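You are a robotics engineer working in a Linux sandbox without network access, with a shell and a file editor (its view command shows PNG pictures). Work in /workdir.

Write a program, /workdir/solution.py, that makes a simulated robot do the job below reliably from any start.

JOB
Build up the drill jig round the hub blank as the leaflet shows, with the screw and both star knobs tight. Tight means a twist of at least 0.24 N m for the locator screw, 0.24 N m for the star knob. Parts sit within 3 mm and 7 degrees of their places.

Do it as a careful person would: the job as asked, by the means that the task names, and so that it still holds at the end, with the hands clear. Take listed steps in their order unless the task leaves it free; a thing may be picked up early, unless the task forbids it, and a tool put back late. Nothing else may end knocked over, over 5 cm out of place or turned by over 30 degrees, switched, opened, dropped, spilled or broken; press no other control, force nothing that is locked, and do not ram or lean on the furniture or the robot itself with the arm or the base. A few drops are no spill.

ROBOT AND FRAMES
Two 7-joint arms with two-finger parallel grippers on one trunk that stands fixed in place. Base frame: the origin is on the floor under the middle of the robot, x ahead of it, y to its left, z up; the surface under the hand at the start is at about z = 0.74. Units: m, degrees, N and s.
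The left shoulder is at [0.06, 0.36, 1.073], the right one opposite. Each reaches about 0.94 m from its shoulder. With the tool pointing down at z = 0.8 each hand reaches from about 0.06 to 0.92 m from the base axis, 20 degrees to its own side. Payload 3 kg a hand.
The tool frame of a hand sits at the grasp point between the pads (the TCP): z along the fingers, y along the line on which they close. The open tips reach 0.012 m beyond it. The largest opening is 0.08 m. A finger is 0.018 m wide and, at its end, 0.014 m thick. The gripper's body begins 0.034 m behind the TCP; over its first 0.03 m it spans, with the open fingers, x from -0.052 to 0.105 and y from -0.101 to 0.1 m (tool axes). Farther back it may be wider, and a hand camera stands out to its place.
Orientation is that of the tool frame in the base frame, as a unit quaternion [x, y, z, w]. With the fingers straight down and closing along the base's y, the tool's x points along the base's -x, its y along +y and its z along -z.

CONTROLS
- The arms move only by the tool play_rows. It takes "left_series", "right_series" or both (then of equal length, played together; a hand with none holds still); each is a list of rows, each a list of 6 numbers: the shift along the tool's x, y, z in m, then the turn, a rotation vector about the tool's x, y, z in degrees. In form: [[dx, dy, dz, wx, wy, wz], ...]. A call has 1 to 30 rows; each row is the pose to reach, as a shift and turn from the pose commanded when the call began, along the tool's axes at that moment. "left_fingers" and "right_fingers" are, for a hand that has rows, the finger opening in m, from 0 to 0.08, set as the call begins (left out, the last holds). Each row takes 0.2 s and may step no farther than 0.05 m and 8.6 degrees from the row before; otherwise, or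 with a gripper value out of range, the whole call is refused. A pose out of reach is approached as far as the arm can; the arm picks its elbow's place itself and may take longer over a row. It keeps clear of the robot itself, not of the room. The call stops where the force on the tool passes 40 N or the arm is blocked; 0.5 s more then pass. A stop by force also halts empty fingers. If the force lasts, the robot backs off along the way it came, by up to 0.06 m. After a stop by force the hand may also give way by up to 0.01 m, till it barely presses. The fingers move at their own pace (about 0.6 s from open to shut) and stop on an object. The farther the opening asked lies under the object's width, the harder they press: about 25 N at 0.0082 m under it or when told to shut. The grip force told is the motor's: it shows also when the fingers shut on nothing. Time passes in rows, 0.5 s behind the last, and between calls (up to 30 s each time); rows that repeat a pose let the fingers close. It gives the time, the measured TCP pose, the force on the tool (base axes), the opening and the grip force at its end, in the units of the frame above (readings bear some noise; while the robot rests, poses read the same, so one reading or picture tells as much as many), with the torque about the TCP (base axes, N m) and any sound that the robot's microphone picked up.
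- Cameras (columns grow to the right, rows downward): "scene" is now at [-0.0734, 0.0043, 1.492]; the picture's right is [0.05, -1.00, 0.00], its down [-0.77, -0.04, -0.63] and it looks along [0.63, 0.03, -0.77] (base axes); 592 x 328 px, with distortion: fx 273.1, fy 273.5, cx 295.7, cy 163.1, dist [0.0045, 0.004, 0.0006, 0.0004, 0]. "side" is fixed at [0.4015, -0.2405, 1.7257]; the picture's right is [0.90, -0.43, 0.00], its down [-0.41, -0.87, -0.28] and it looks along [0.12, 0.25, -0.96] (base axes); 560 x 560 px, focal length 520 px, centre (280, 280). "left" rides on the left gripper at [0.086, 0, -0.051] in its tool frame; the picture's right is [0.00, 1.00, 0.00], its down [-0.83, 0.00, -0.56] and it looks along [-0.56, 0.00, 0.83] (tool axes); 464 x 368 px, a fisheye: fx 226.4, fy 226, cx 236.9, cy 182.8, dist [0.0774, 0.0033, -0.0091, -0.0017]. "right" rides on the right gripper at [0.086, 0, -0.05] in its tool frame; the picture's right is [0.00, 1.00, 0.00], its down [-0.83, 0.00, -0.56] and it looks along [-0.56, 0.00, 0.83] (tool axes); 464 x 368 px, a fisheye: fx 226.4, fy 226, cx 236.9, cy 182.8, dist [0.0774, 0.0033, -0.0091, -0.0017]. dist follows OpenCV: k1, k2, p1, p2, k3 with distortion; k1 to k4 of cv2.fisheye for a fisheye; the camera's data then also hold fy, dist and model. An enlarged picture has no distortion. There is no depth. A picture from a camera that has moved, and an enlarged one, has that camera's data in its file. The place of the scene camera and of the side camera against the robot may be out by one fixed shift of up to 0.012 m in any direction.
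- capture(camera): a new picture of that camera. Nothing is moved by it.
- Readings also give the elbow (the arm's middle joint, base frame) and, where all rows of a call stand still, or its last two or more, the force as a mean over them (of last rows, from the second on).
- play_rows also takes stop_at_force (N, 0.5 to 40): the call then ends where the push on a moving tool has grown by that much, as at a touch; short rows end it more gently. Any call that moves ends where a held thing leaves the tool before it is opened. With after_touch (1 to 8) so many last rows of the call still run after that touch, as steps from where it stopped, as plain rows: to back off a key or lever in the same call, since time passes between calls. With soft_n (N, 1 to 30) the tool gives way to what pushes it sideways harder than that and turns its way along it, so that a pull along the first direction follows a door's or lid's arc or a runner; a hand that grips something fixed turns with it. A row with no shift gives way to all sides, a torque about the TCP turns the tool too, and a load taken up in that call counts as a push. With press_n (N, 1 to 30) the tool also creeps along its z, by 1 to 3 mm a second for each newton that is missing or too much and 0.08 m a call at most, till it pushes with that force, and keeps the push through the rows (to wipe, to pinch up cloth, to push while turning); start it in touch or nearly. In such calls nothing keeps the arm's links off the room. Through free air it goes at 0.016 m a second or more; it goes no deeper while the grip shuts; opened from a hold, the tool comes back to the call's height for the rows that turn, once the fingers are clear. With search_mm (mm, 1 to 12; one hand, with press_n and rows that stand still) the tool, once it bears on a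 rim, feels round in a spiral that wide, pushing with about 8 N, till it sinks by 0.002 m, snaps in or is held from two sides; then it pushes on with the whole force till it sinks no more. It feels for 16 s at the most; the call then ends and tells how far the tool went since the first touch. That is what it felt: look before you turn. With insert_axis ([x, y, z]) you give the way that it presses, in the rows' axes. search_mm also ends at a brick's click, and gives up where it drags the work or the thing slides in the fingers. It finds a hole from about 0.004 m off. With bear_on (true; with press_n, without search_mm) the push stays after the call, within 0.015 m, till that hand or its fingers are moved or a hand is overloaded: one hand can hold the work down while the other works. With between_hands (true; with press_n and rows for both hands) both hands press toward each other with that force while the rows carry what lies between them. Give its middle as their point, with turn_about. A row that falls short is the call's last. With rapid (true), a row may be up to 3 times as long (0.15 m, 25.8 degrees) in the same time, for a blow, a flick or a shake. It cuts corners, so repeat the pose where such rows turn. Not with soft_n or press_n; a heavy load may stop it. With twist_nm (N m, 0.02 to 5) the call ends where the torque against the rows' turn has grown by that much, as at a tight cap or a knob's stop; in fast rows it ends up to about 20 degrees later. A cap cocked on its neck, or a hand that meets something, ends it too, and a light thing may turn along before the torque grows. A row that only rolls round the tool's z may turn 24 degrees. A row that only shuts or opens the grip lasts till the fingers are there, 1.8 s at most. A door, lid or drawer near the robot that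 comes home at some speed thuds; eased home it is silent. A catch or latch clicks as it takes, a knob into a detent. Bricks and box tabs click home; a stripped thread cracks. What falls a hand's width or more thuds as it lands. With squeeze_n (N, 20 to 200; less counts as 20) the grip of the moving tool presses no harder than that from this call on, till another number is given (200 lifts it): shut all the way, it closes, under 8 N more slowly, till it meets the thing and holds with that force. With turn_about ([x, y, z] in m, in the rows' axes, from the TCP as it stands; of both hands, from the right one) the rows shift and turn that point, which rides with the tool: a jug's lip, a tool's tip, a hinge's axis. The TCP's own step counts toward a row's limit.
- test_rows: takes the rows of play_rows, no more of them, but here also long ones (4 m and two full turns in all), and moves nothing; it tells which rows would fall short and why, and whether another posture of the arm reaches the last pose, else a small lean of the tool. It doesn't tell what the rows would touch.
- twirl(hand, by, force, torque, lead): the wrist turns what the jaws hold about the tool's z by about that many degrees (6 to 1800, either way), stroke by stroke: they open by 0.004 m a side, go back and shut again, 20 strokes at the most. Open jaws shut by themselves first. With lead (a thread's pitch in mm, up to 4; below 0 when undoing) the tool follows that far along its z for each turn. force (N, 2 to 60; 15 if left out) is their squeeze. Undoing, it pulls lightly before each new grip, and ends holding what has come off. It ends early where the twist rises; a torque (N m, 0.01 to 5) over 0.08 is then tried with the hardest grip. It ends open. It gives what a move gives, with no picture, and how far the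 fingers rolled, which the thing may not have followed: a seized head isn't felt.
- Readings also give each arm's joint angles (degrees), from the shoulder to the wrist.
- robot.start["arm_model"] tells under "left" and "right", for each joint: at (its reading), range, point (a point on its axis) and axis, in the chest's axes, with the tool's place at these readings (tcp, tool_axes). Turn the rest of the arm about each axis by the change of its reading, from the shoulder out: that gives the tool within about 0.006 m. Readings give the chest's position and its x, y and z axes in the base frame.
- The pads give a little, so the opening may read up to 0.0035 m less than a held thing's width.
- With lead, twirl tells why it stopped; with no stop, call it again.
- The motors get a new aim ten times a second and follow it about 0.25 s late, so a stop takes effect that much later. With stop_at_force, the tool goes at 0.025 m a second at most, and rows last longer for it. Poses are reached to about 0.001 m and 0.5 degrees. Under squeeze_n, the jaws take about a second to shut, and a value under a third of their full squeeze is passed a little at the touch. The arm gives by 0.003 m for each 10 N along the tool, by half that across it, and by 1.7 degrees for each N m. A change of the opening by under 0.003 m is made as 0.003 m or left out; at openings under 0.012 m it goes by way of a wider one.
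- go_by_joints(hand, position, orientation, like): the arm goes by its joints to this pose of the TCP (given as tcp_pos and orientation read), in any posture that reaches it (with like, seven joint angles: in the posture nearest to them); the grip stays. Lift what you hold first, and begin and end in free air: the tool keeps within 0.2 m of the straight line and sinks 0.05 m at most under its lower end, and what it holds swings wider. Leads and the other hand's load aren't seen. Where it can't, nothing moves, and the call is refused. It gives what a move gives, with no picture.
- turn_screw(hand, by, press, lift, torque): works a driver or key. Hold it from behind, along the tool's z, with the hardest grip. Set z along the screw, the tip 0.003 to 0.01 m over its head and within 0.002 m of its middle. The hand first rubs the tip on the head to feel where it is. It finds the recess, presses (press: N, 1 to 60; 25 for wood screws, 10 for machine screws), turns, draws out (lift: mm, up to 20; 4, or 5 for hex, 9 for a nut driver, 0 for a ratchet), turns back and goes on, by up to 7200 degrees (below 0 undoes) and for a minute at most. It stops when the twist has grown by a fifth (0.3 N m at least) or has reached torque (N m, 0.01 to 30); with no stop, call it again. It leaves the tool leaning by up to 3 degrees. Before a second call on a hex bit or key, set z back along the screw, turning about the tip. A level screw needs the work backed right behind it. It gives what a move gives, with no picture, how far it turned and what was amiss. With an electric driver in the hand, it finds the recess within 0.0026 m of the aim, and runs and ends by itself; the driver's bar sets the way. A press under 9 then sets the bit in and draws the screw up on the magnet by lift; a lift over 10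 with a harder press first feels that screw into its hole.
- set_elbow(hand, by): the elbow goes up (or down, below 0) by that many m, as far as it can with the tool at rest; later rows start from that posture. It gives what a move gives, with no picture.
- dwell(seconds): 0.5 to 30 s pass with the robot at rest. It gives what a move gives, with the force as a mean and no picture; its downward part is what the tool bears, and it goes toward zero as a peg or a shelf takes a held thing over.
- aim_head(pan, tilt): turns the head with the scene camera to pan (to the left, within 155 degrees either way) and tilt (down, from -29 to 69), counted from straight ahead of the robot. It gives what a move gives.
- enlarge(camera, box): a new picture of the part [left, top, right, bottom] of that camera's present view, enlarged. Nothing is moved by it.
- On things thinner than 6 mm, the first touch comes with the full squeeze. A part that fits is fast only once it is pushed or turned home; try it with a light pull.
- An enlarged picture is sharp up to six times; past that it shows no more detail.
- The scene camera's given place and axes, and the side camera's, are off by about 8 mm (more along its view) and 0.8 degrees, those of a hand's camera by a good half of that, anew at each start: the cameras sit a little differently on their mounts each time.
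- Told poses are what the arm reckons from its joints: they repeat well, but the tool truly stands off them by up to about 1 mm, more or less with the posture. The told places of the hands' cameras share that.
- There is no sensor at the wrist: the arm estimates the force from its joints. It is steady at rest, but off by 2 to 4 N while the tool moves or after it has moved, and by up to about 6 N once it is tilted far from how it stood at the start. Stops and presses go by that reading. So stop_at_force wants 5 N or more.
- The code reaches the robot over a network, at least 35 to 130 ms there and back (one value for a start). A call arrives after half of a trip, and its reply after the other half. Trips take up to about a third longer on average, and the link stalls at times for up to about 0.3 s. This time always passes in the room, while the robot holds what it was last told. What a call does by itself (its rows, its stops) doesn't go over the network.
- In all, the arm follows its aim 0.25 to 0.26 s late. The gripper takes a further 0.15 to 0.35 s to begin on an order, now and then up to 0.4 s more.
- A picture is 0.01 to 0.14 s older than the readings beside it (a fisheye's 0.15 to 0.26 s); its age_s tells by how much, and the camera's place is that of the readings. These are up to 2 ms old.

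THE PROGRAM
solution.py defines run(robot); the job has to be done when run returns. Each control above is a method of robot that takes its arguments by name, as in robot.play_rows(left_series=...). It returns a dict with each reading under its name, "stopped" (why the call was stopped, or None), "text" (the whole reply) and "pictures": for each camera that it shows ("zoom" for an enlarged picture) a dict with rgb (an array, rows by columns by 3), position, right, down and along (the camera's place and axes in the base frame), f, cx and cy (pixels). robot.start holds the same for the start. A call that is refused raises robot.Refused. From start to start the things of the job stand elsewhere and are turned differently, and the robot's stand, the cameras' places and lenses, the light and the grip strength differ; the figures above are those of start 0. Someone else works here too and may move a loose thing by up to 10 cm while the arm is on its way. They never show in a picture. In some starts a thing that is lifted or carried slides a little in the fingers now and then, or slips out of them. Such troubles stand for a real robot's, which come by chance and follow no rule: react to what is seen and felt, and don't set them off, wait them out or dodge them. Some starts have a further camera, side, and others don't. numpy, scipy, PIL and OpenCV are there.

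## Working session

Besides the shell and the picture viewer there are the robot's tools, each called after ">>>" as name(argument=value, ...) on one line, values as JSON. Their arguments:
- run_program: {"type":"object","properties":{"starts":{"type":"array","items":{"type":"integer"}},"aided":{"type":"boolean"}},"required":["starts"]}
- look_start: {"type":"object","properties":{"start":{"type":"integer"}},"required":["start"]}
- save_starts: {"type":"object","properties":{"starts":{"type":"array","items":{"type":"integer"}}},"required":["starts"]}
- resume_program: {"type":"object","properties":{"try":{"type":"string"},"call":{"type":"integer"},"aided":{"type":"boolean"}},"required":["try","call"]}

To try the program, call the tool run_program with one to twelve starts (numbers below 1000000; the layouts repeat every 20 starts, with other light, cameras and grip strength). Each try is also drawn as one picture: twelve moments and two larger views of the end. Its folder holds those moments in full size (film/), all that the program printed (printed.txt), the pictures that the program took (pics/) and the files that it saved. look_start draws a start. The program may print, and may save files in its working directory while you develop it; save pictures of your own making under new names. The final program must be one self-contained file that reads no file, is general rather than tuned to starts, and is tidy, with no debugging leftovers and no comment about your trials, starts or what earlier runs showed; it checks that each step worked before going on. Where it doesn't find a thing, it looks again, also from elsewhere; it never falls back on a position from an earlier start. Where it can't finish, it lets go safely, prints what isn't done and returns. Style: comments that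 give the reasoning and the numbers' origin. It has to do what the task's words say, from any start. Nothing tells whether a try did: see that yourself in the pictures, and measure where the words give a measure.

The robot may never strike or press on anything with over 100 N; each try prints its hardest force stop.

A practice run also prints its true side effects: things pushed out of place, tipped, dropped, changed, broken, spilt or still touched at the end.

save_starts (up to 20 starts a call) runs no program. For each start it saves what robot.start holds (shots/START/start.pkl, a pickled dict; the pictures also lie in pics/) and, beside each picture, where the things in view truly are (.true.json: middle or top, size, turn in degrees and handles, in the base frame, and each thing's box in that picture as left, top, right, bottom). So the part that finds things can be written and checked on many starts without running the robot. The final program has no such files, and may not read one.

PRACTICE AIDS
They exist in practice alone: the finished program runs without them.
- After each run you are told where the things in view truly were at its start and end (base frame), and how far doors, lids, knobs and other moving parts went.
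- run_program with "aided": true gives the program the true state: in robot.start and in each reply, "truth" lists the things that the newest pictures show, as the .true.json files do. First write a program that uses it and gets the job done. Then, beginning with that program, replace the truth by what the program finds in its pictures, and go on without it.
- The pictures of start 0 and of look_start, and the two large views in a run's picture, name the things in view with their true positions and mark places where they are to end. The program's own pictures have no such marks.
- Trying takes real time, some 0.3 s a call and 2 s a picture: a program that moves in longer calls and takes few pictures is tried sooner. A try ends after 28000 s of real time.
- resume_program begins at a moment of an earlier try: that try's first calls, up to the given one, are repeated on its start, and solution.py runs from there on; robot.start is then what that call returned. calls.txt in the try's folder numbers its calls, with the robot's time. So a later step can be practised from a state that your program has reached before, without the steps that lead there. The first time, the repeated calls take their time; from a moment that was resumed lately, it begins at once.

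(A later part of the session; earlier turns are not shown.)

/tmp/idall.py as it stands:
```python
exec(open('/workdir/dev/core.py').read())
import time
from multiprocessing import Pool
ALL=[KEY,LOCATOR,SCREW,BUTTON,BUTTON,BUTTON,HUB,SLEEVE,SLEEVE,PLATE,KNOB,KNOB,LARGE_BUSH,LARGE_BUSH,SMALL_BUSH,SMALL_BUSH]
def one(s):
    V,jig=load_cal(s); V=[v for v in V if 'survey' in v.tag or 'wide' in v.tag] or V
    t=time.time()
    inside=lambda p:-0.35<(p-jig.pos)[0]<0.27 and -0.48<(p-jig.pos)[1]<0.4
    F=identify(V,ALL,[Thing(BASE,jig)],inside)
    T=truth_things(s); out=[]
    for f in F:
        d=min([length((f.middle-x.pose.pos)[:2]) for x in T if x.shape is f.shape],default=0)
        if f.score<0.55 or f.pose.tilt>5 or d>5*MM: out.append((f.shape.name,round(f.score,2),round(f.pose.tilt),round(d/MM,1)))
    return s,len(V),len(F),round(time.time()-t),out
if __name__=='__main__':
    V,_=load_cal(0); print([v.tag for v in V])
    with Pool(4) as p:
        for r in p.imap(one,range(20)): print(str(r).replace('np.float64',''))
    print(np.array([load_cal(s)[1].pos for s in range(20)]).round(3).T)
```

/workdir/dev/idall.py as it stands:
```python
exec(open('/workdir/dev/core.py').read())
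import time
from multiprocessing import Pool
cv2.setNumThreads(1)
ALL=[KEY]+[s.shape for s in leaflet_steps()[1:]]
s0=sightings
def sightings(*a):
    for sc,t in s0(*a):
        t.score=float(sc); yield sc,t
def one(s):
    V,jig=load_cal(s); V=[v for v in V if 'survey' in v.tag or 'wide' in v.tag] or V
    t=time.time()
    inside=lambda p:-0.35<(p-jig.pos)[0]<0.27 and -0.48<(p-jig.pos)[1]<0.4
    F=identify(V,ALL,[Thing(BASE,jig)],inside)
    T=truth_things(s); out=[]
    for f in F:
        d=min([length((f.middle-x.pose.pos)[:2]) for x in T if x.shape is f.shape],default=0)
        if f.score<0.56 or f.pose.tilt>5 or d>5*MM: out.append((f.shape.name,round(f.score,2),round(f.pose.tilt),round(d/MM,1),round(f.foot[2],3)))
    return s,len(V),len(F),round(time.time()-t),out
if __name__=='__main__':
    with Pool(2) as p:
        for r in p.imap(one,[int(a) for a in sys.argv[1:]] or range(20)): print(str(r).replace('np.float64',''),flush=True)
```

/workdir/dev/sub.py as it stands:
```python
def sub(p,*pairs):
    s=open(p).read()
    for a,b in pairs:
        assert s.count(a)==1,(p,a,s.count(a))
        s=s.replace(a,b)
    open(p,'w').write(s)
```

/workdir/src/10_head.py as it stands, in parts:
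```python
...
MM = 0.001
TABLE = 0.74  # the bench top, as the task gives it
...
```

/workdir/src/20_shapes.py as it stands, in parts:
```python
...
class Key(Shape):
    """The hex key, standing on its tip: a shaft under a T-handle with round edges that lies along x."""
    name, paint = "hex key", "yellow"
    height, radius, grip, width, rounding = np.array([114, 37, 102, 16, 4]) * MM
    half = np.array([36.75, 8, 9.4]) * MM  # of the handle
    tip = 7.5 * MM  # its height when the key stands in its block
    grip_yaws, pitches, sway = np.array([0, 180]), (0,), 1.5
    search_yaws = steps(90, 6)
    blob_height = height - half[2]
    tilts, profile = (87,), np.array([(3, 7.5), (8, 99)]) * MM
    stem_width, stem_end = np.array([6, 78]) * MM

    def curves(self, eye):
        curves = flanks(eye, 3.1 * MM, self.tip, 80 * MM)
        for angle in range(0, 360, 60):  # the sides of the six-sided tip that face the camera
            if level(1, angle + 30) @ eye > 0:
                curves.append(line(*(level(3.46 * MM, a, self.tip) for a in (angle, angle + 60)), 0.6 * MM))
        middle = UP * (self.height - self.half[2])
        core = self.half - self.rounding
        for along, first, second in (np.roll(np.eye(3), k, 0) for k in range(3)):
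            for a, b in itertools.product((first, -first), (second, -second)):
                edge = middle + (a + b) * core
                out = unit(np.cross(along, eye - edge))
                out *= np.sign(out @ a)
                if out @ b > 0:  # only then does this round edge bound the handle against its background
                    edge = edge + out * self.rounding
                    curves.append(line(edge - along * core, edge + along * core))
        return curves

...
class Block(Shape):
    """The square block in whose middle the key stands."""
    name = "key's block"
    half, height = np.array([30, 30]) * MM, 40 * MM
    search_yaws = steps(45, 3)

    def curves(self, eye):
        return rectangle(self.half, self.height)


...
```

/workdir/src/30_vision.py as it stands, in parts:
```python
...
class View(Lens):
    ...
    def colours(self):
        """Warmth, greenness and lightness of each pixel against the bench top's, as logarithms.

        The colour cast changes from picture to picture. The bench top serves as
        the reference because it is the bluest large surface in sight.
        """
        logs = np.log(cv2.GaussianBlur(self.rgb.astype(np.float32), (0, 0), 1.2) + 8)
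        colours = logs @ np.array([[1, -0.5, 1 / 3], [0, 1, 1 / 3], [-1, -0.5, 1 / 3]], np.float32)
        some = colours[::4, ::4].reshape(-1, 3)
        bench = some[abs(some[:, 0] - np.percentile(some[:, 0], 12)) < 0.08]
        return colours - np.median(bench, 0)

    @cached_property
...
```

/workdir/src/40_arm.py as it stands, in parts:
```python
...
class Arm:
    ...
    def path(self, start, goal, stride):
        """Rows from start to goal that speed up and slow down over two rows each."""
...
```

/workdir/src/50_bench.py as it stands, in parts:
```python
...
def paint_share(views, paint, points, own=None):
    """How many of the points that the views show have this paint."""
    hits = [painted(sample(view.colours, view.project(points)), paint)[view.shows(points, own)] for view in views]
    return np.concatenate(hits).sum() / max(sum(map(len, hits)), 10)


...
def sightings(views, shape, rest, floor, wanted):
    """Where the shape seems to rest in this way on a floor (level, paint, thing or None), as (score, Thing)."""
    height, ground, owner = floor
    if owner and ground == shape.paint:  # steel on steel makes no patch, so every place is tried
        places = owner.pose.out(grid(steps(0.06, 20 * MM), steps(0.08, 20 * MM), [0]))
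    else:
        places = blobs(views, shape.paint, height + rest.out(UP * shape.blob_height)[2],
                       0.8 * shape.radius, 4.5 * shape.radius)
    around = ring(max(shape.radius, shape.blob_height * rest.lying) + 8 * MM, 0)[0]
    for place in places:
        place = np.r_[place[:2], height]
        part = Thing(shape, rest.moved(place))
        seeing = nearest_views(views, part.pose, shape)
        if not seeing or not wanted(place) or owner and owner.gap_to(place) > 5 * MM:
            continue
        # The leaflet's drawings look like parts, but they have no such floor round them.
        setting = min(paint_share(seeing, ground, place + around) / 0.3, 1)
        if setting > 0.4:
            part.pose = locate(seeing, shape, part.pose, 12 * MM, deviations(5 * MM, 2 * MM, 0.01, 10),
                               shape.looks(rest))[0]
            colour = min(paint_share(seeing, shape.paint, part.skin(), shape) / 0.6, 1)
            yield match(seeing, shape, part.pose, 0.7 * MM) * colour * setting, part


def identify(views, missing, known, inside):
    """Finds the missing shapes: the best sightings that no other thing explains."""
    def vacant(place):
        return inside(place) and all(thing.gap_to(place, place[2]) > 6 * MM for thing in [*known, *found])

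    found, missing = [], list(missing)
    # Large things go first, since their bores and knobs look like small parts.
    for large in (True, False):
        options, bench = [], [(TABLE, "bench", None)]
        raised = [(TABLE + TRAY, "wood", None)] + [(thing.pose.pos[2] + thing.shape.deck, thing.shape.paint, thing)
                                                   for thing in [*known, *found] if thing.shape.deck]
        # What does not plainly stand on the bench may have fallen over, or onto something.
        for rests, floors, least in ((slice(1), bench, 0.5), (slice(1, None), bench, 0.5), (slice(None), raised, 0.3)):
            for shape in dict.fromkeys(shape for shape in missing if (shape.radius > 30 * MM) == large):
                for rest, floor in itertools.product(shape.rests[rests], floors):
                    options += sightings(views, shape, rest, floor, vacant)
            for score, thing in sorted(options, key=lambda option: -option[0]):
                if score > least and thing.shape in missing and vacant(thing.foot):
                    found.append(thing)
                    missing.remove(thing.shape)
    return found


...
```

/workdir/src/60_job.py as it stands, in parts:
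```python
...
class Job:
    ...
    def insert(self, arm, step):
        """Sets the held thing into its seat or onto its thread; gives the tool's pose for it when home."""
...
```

View /tmp/m.png

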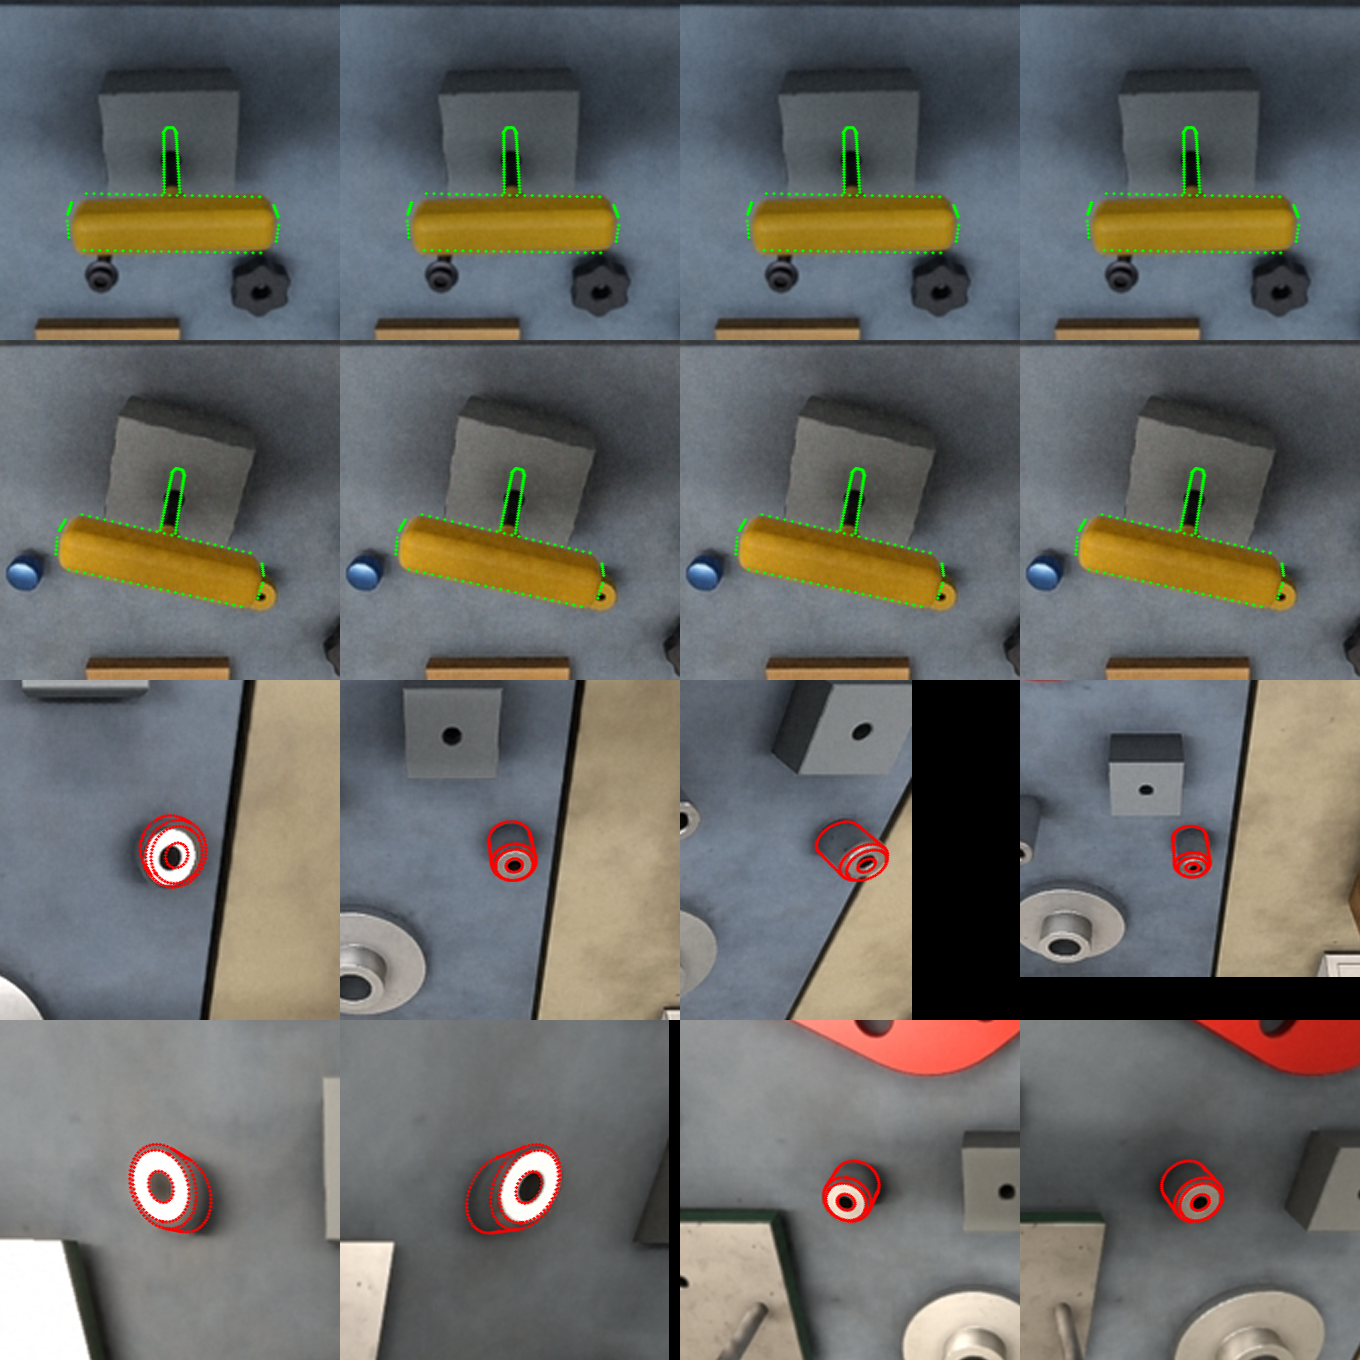

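```bash
cd /workdir; cat > /tmp/e.py <<'EOF'
import sys; sys.path.insert(0,'/workdir/dev')
from sub import sub
sub('/workdir/src/20_shapes.py',
("np.array([114, 37, 102, 16, 4])","np.array([112.5, 37, 100.5, 16, 4])"),
("tip = 7.5 * MM","tip = 6 * MM"),("np.array([(3, 7.5), (8, 99)])","np.array([(3, 6), (8, 97.5)])"),
("np.array([6, 78]) * MM","np.array([6, 76.5]) * MM"),("self.tip, 80 * MM)","self.tip, 78.5 * MM)"),
("np.array([30, 30]) * MM, 40 * MM","np.array([30, 30]) * MM, 38.5 * MM"))
sub('/workdir/src/30_vision.py',
("""        return colours - np.median(bench, 0)
""","""        colours -= np.median(bench, 0)
        colours[self.rgb.min(2) > 245, :2] = 0.2, 0  # a burnt-out highlight has lost its hue: it counts as steel
        return colours
"""))
sub('/workdir/src/50_bench.py',
("""        setting = min(paint_share(seeing, ground, place + around) / 0.3, 1)
        if setting > 0.4:
""","""        if paint_share(seeing, ground, place + around) > 0.15:
"""),(" * colour * setting, part"," * colour, part"),
("""        options, bench = [], [(TABLE, "bench", None)]
""","""        options, low = [], [(TABLE, "bench", None), (TABLE + 5 * MM, "wood", None)]  # in the tray's holes, or on card
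"""),
("((slice(1), bench, 0.5), (slice(1, None), bench, 0.5), (slice(None), raised, 0.3))","((slice(1), low, 0.5), (slice(1, None), low, 0.5), (slice(None), raised, 0.3))"))
EOF
python3 /tmp/e.py; sed -i 's/if f.score<0.56 or/if f.score<0.52 or f.foot[2]>0.743 or/' dev/idall.py; OMP_NUM_THREADS=1 OPENBLAS_NUM_THREADS=1 timeout 570 python3 dev/idall.py
```

```text
(0, 12, 16, 26, [])
(1, 12, 16, 26, [])
(2, 12, 16, 27, [('hex key', 0.51, 0, 0.0, (0.741))])
(3, 12, 16, 109, [('hub blank', 0.49, 0, (4.2), (0.738)), ('hex key', 0.42, 0, 0.0, (0.738)), ('spacer sleeve', 0.43, 0, (4.2), (0.737)), ('centre locator', 0.41, 0, (4.6), (0.739))])
(4, 12, 16, 28, [('hex key', 0.37, 0, 0.0, (0.74))])
(5, 12, 16, 34, [('small drill bush', 0.44, 0, (1.6), (0.738))])
(6, 12, 16, 30, [('hex key', 0.35, 0, 0.0, (0.742))])
(7, 12, 16, 30, [])
(8, 12, 16, 26, [('hex key', 0.5, 0, 0.0, (0.74))])
(9, 12, 16, 29, [])
(10, 12, 16, 31, [])
(11, 12, 16, 32, [('hex key', 0.51, 0, 0.0, (0.74))])
(12, 12, 16, 32, [('hex key', 0.42, 0, 0.0, (0.74)), ('rest button', 0.81, 0, (0.4), (0.745)), ('rest button', 0.59, 60, (6.7), (0.738))])
(13, 12, 16, 27, [('hex key', 0.52, 0, 0.0, (0.741))])
(14, 12, 16, 27, [('hex key', 0.59, 0, 0.0, (0.743))])
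(15, 12, 16, 26, [])
(16, 12, 16, 26, [])
(17, 12, 16, 28, [])
(18, 12, 16, 70, [('hex key', 0.46, 0, 0.0, (0.74)), ('star knob', 0.48, 0, (1.6), (0.74))])
(19, 12, 16, 25, [])
```

```bash
cd /workdir && ls && wc -l src/*.py && cat dev/mk.sh && cat dev/main.py && ls runs
```

```text
alltruth.pkl
dev
pics
runs
shots
solution.py
src
start0
  121 src/10_head.py
  285 src/20_shapes.py
  269 src/30_vision.py
  201 src/40_arm.py
  172 src/50_bench.py
  578 src/60_job.py
 1626 total
# snapshot the sources into one dev file, so later edits do not disturb queued runs
cd /workdir; (cat src/*.py; grep -v "^for _f in sorted" dev/core.py; cat ${1:-dev/main.py}) > solution.py; python3 -c "exec(open('/workdir/solution.py').read())"
_run=run
def run(robot):
    dev_run(robot,_run)
002_start0
003_start0
004_start0
005_start0
006_start0
006_start12
006_start27
007_start0
007_start4
007_start7
008_start100
008_start101
008_start102
008_start103
008_start104
008_start105
008_start106
008_start107
008_start108
008_start109
009_start110
009_start111
009_start112
009_start113
009_start114
009_start115
009_start116
009_start117
009_start118
009_start119
010_start200
010_start201
010_start205
010_start216
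011_start216
012_start301
012_start303
012_start312
012_start316
013_start301
014_start301
015_start301
```

```bash
cd /workdir && cat src/10_head.py src/20_shapes.py
```

```text
"""Builds up the hub drill jig as its leaflet shows.

Lengths are in metres and angles in degrees unless a name says otherwise.
"""
import itertools
from functools import cached_property

import cv2
import numpy as np
from scipy import ndimage
from scipy.optimize import least_squares
from scipy.spatial.transform import Rotation

MM = 0.001
TABLE = 0.74  # the bench top, as the task gives it
UP = np.array([0.0, 0.0, 1.0])
DOWN = np.diag([-1.0, 1.0, -1.0])  # the tool's axes: fingers down, closing along y


def turn(vector):
    """Matrix of a rotation vector given in degrees."""
    return Rotation.from_rotvec(vector, degrees=True).as_matrix()


def turn_vector(matrix):
    return Rotation.from_matrix(matrix).as_rotvec(degrees=True)


def spin(angle):
    return turn(UP * angle)


def length(vector):
    return np.linalg.norm(vector, axis=-1)


def unit(vector):
    return vector / np.maximum(length(vector), 1e-12)[..., None]


def swing(a, b):
    """The shortest rotation that takes direction a to direction b."""
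    axis = np.cross(a, b)
    return turn(unit(axis) * np.degrees(np.arctan2(length(axis), a @ b)))


def heading(vector):
    return np.degrees(np.arctan2(vector[1], vector[0]))


def wrap(angle, period=360.0):
    return (angle + period / 2) % period - period / 2


def grid(*axes):
    return np.stack(np.meshgrid(*axes, indexing="ij"), -1).reshape(-1, len(axes))


def steps(reach, step):
    """Evenly spaced values from -reach to reach."""
    count = int(round(reach / step))
    return np.arange(-count, count + 1) * step


class Pose:
    """Place and axes of a hand, a camera or a part."""

    def __init__(self, pos, axes=None):
        self.pos = np.array(pos, float)
        self.axes = np.eye(3) if axes is None else np.array(axes, float)

    def __matmul__(self, other):
        return Pose(self.out(other.pos), self.axes @ other.axes)

    def inverse(self):
        return Pose(-self.pos @ self.axes, self.axes.T)

    def out(self, points):
        return np.asarray(points) @ self.axes.T + self.pos

    def into(self, points):
        return (np.asarray(points) - self.pos) @ self.axes

    def moved(self, shift):
        return Pose(self.pos + shift, self.axes)

    def raised(self, height):
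        return self.moved(UP * height)

    def spun(self, angle, point=(0, 0, 0)):
        """Turned about the vertical through a point of its own."""
        pivot = self.out(point)
        return Pose(pivot + spin(angle) @ (self.pos - pivot), spin(angle) @ self.axes)

    def at_height(self, z):
        return self.raised(z - self.pos[2])

    def matches(self, other, distance=MM, angle=0.5):
        return length(self.pos - other.pos) < distance and length(turn_vector(self.axes @ other.axes.T)) < angle

    def nudged(self, step):
        """Shifted by step[:3] and turned about its origin by step[3:] (radians)."""
        return Pose(self.pos + step[:3], turn(np.degrees(step[3:])) @ self.axes)

    @property
    def axis(self):
        return self.axes[:, 2]

    @property
    def yaw(self):
        return heading(self.axes[:, 0])

    @property
    def tilt(self):
        return np.degrees(np.arccos(np.clip(self.axis[2], -1, 1)))

    @property
    def lying(self):
        return 30 < self.tilt < 150


# ---------------------------------------------------------------------------
# Shapes. A shape gives the edges that a camera at `eye` sees of it, as points
# with tangents in its own frame: origin under its middle, z up when it stands.
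# All sizes were measured in calibrated close-ups and are written in mm.
# ---------------------------------------------------------------------------

def loop(points):
    return points, unit(np.roll(points, -1, 0) - np.roll(points, 1, 0))


def ring(radius, height, centre=(0, 0), lobes=0.0):
    """A level circle, or with `lobes` the wavy rim of a six-pointed star."""
    count = int(np.clip(radius / MM * 5, 24, 72))
    angle = np.arange(count) * 2 * np.pi / count
    reach = radius + lobes * np.cos(6 * angle)
    return loop(np.c_[centre[0] + reach * np.cos(angle), centre[1] + reach * np.sin(angle),
                      np.full(count, height)])


def line(start, end, spacing=1.5 * MM):
    start, end = np.array(start, float), np.array(end, float)
    count = int(np.clip(length(end - start) / spacing, 3, 24))
    share = (np.arange(count)[:, None] + 0.5) / count
    return start + share * (end - start), np.tile(unit(end - start), (count, 1))


def flanks(eye, radius, low, high, centre=(0, 0)):
    """The two lines that bound an upright cylinder against its background."""
    towards = eye[:2] - centre
    if length(towards) < 1.5 * radius:
        return []
    half = np.arccos(radius / length(towards))
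    angles = np.radians(heading(towards)) + np.array([-half, half])
    feet = np.asarray(centre) + radius * np.c_[np.cos(angles), np.sin(angles)]
    return [line([*foot, low], [*foot, high]) for foot in feet]


def behind_cylinder(points, eye, radius, low, high, centre=(0, 0)):
    """Which points an upright cylinder hides; it is taken a little small to spare its own edges."""
    radius, low, high = radius - 0.3 * MM, low + 0.1 * MM, high - 0.1 * MM
    ray = eye - points + 1e-9
    cuts = (np.array([low, high]) - points[:, 2:]) / ray[:, 2:]
    enter, leave = np.maximum(cuts.min(1), 0), np.minimum(cuts.max(1), 1)
    start, run = points[:, :2] - centre, ray[:, :2]
    nearest = np.clip(-(start * run).sum(1) / (run * run).sum(1), enter, leave)
    return (enter < leave) & (length(start + nearest[:, None] * run) < radius)


def behind_box(points, eye, low, high):
    ray = eye - points + 1e-9
    first, second = (low - points) / ray, (high - points) / ray
    enter = np.maximum(np.minimum(first, second).max(1), 0)
    return enter < np.minimum(np.maximum(first, second).min(1), 1)


def rectangle(half, height):
    corners = [np.r_[half * signs, height] for signs in ((1, 1), (1, -1), (-1, -1), (-1, 1))]
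    return [line(a, b) for a, b in zip(corners, corners[1:] + corners[:1])]


def disc(radius, height, centre=(0, 0)):
    """Points all over a level disc, some 4 mm apart."""
    return np.vstack([ring(r, height, centre)[0] for r in np.arange(radius, 0, -4 * MM)])


class Shape:
    cylinders = ()  # (radius, from, to[, centre]) of what hides things behind it
    grip = width = 0.0  # the TCP's height over its foot, and the fingers' opening, when it is held
    grip_yaws = seat_yaws = np.arange(0, 360, 10)  # the ways the hand may be turned against it, and it in its seat
    pitches = (0, 10, -10, 20, -20, 30, -30)  # the ways the hand may lean about its closing line
    lobes = 0.0
    deck = 0.0  # the height of a flat that is large enough for a dropped part to stay on
    sway = 0.3  # the tilt between the pads that a picture of it can tell
    search_yaws = (0,)  # the turns at which it looks different
    tilts = ()  # how it may lie when it has fallen: on a side of the convex hull of its `profile`

    @property
    def opening(self):
        """The fingers' opening that leaves 5 mm on each side of it."""
        return self.width + 3 * self.lobes + 10 * MM

    @property
    def blob_height(self):
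        """The height of the middle of its painted patch in a picture."""
        return 0.6 * self.height

    @cached_property
    def rests(self):
        """The poses in which it can rest on a level, upright first, with its patch over the origin."""
        rests = [Pose(np.zeros(3))]
        for axes in (turn([tilt, 0, 0]) for tilt in self.tilts):
            depth = (self.profile @ [axes[2, 1], -axes[2, 2]]).max()
            rests.append(Pose([0, -axes[1, 2] * self.blob_height, depth], axes))
        return rests

    def looks(self, pose):
        """The turns about the vertical at which it looks different when it rests like this."""
        return np.arange(0, 360, 10) if pose.lying else self.search_yaws

    def skin(self):
        """Points on what faces upwards when it stands."""
        return np.vstack([disc(radius, high, *centre) for radius, _, high, *centre in self.cylinders])

    def hides(self, points, eye):
        hidden = np.zeros(len(points), bool)
        for cylinder in self.cylinders:
            hidden |= behind_cylinder(points, eye, *cylinder)
        return hidden

    def edges(self, eye):
        points, tangents = (np.concatenate(column) for column in zip(*self.curves(eye)))
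        seen = ~self.hides(points, eye)
        return points[seen], tangents[seen]


class Turned(Shape):
    """A stack of cylinders (radius, from, to) with circular edges (radius, height)."""

    def __init__(self, name, paint, grip, width, stack, rings, tilts=(), lobes=0.0, deck=0.0):
        self.name, self.paint, self.tilts = name, paint, tilts
        self.grip, self.width, self.lobes, self.deck = np.array([grip, width, lobes, deck]) * MM
        if lobes:
            self.grip_yaws = np.arange(0, 360, 60)  # two lobes on each pad
            self.search_yaws = steps(30, 5)
        self.stack = np.array(stack) * MM
        self.height = self.stack[-1, 2]
        widest = self.stack[:, 0].max()
        self.radius = widest + self.lobes
        self.rings = [ring(r, h, lobes=self.lobes * (r > 0.8 * widest)) for r, h in np.array(rings) * MM]
        self.cylinders = [(r - self.lobes * (r == widest) / 2, low, high) for r, low, high in self.stack]
        self.smooth = [row for row in self.stack if not (lobes and row[0] == widest)]
        self.profile = np.vstack([self.stack[:, [0, 1]], self.stack[:, [0, 2]]])
        # A fallen part is taken by its lowest cylinder, which leaves its usual grip free for the other hand.
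        self.stem_width = 2 * self.stack[0, 0]
        self.stem_end = min(self.grip - 15.5 * MM, self.stack[0, 2] - 2 * MM)

    def curves(self, eye):
        return self.rings + [flank for row in self.smooth for flank in flanks(eye, *row)]

    def back(self):
        """Points on what faces upwards when it lies."""
        return np.array([level(radius, angle, height) for radius, low, high in self.stack
                         for angle in (45, 90, 135) for height in np.arange(low, high, 2 * MM)])


def level(radius, angle, height=0.0):
    return np.array([radius * np.cos(np.radians(angle)), radius * np.sin(np.radians(angle)), height])


class Base(Shape):
    """The jig's base; its x points from the recess to the single rear hole, the studs lie on y."""
    name, paint = "jig base", "steel"
    half = np.array([55, 90]) * MM
    height, deck, stud_top, stud_radius = np.array([20, 20, 86.4, 5]) * MM
    holes = [level(36 * MM, angle, 20 * MM) for angle in (0, 120, 240)]
    studs = [level(72 * MM, angle) for angle in (90, -90)]
    cylinders = [(5 * MM, 20 * MM, 86 * MM, stud[:2]) for stud in studs]

    def curves(self, eye):
        curves = rectangle(self.half, self.height) + [ring(12.6 * MM, self.height)]
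        curves += [ring(4.3 * MM, self.height, hole[:2]) for hole in self.holes]
        for stud in self.studs:
            curves += flanks(eye, self.stud_radius, self.height, self.stud_top - 14 * MM, stud[:2])
            curves += [ring(4.1 * MM, self.stud_top, stud[:2])]
        return curves

    def skin(self):
        top = grid(steps(self.half[0], 5 * MM), steps(self.half[1], 5 * MM), [self.height])
        return np.vstack([top, super().skin()])


class Plate(Shape):
    """The bush plate: a rhombus with round corners, long along y, with a handle in its middle."""
    name, paint = "bush plate", "red"
    thickness, height, radius, grip, width = np.array([12, 37, 87, 30, 20]) * MM
    grip_yaws = seat_yaws = np.array([0, 180])  # so that the hand's camera sees both stud holes
    search_yaws = steps(90, 4)
    blob_height = deck = thickness
    large_holes = [level(35 * MM, angle, 12 * MM) for angle in (135, -45)]
    small_holes = [level(35 * MM, angle, 12 * MM) for angle in (45, -135)]
    cylinders = [(9 * MM, 12 * MM, 26 * MM), (10 * MM, 26 * MM, 36 * MM)]

    def __init__(self):
        # The rim is the hull of three circles: its reach in a direction is the largest of theirs.
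        angle = np.radians(np.arange(0, 360, 2))
        self.normals = np.c_[np.cos(angle), np.sin(angle)]
        circles = np.array([(0, 72, 15), (0, -72, 15), (0, 0, 52)]) * MM
        reaches = self.normals @ circles[:, :2].T + circles[:, 2]
        self.reach, touched = reaches.max(1), circles[reaches.argmax(1)]
        hull = touched[:, :2] + touched[:, 2:] * self.normals
        hull = np.vstack([hull, hull[:1]])
        run = np.r_[0, np.cumsum(length(np.diff(hull, axis=0)))]
        even = np.linspace(0, run[-1], 120, endpoint=False)
        self.rim = np.c_[np.interp(even, run, hull[:, 0]), np.interp(even, run, hull[:, 1])]

    def curves(self, eye):
        curves = [loop(np.c_[self.rim, np.full(len(self.rim), self.thickness)])]
        for holes, radius in ((self.large_holes, 8.7), (self.small_holes, 6.7), (Base.studs, 5.8)):
            curves += [ring(radius * MM, self.thickness, hole[:2]) for hole in holes]
        return curves + flanks(eye, *self.cylinders[1])

    def skin(self):
        top = np.vstack([self.rim * share for share in np.arange(1, 0.2, -0.1)])
        return np.vstack([np.c_[top, np.full(len(top), self.thickness)], super().skin()])

    def hides(self, points, eye):
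        hidden = super().hides(points, eye)
        for height in (0, self.thickness - 0.1 * MM):
            share = (height - points[:, 2]) / (eye[2] - points[:, 2])
            crossing = points[:, :2] + share[:, None] * (eye - points)[:, :2]
            hidden |= (share > 0) & (crossing @ self.normals.T < self.reach).all(1)
        return hidden


class Key(Shape):
    """The hex key, standing on its tip: a shaft under a T-handle with round edges that lies along x."""
    name, paint = "hex key", "yellow"
    height, radius, grip, width, rounding = np.array([112.5, 37, 100.5, 16, 4]) * MM
    half = np.array([36.75, 8, 9.4]) * MM  # of the handle
    tip = 6 * MM  # its height when the key stands in its block
    grip_yaws, pitches, sway = np.array([0, 180]), (0,), 1.5
    search_yaws = steps(90, 6)
    blob_height = height - half[2]
    tilts, profile = (87,), np.array([(3, 6), (8, 97.5)]) * MM
    stem_width, stem_end = np.array([6, 76.5]) * MM

    def curves(self, eye):
        curves = flanks(eye, 3.1 * MM, self.tip, 78.5 * MM)
        for angle in range(0, 360, 60):  # the sides of the six-sided tip that face the camera
            if level(1, angle + 30) @ eye > 0:
                curves.append(line(*(level(3.46 * MM, a, self.tip) for a in (angle, angle + 60)), 0.6 * MM))
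        middle = UP * (self.height - self.half[2])
        core = self.half - self.rounding
        for along, first, second in (np.roll(np.eye(3), k, 0) for k in range(3)):
            for a, b in itertools.product((first, -first), (second, -second)):
                edge = middle + (a + b) * core
                out = unit(np.cross(along, eye - edge))
                out *= np.sign(out @ a)
                if out @ b > 0:  # only then does this round edge bound the handle against its background
                    edge = edge + out * self.rounding
                    curves.append(line(edge - along * core, edge + along * core))
        return curves

    def hides(self, points, eye):
        middle, inner = UP * (self.height - self.half[2]), self.half - 0.5 * self.rounding
        return behind_box(points, eye, middle - inner, middle + inner)

    def skin(self):
        return grid(steps(self.half[0], 4 * MM), steps(self.half[1], 4 * MM), [self.height])

    def back(self):
        return grid(steps(self.half[0], 4 * MM), [self.half[1]], self.blob_height + steps(6 * MM, 3 * MM))


class Block(Shape):
    """The square block in whose middle the key stands."""
    name = "key's block"
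    half, height = np.array([30, 30]) * MM, 38.5 * MM
    search_yaws = steps(45, 3)

    def curves(self, eye):
        return rectangle(self.half, self.height)


# The open tips reach 12 mm past the TCP; each grip height leaves them 1 to 4 mm over the
# surface below the gripped stretch once the part is in place.
BASE, PLATE, KEY, BLOCK = Base(), Plate(), Key(), Block()
LOCATOR = Turned("centre locator", "steel", 24, 24, [(12, 0, 24.3), (10.1, 24.3, 27)],
                 [(12, 1), (12, 24.3), (10.1, 27), (4.4, 27), (4.4, 0)], (90, 180))
SCREW = Turned("locator screw", "black", 49.5, 13, [(4, 0, 35), (9, 35, 35.6), (6.5, 35.6, 42.6)],
               [(4, 0.7), (9, 35.3), (6.4, 42.6), (3.8, 42.6)], (82, 110, 180))
BUTTON = Turned("rest button", "blue", 23, 18, [(3.9, 0, 9), (9, 9, 17), (8, 17, 18.6)],
                [(3.7, 0.4), (9, 9), (8, 18.6)], (60, 90, 180))
HUB = Turned("hub blank", "steel", 25, 40, [(46, 0, 9.8), (20, 9.8, 28)],
             [(46, 0.5), (46, 9.8), (20.2, 9.8), (20.1, 28), (12.4, 28), (12.4, 0)], deck=9.8)
SLEEVE = Turned("spacer sleeve", "steel", 39, 22, [(11, 0, 41), (10.2, 41, 42)],
                [(11, 1), (11, 41), (10.2, 42), (5.4, 42), (5.4, 0)], (90,))
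KNOB = Turned("star knob", "black", 23, 31, [(10, 0, 9.7), (16.2, 9.7, 22.6)],
              [(10.1, 0.3), (16.25, 9.7), (16.25, 21.4), (15.1, 22.6), (6.5, 22.6), (5.3, 0)], (58, 90, 180), 1.6)
LARGE_BUSH = Turned("large drill bush", "black", 25.5, 22, [(7.9, 0, 12), (10.9, 12, 22)],
                    [(7.4, 0.7), (10.9, 12), (10.9, 22), (4.5, 22), (4.5, 0)], (76, 90, 180))
SMALL_BUSH = Turned("small drill bush", "brass", 25.5, 18, [(5.9, 0, 12), (8.9, 12, 22)],
                    [(5.6, 0.9), (8.9, 12), (8.9, 22), (2.5, 22), (2.5, 0)], (76, 90, 180))
```

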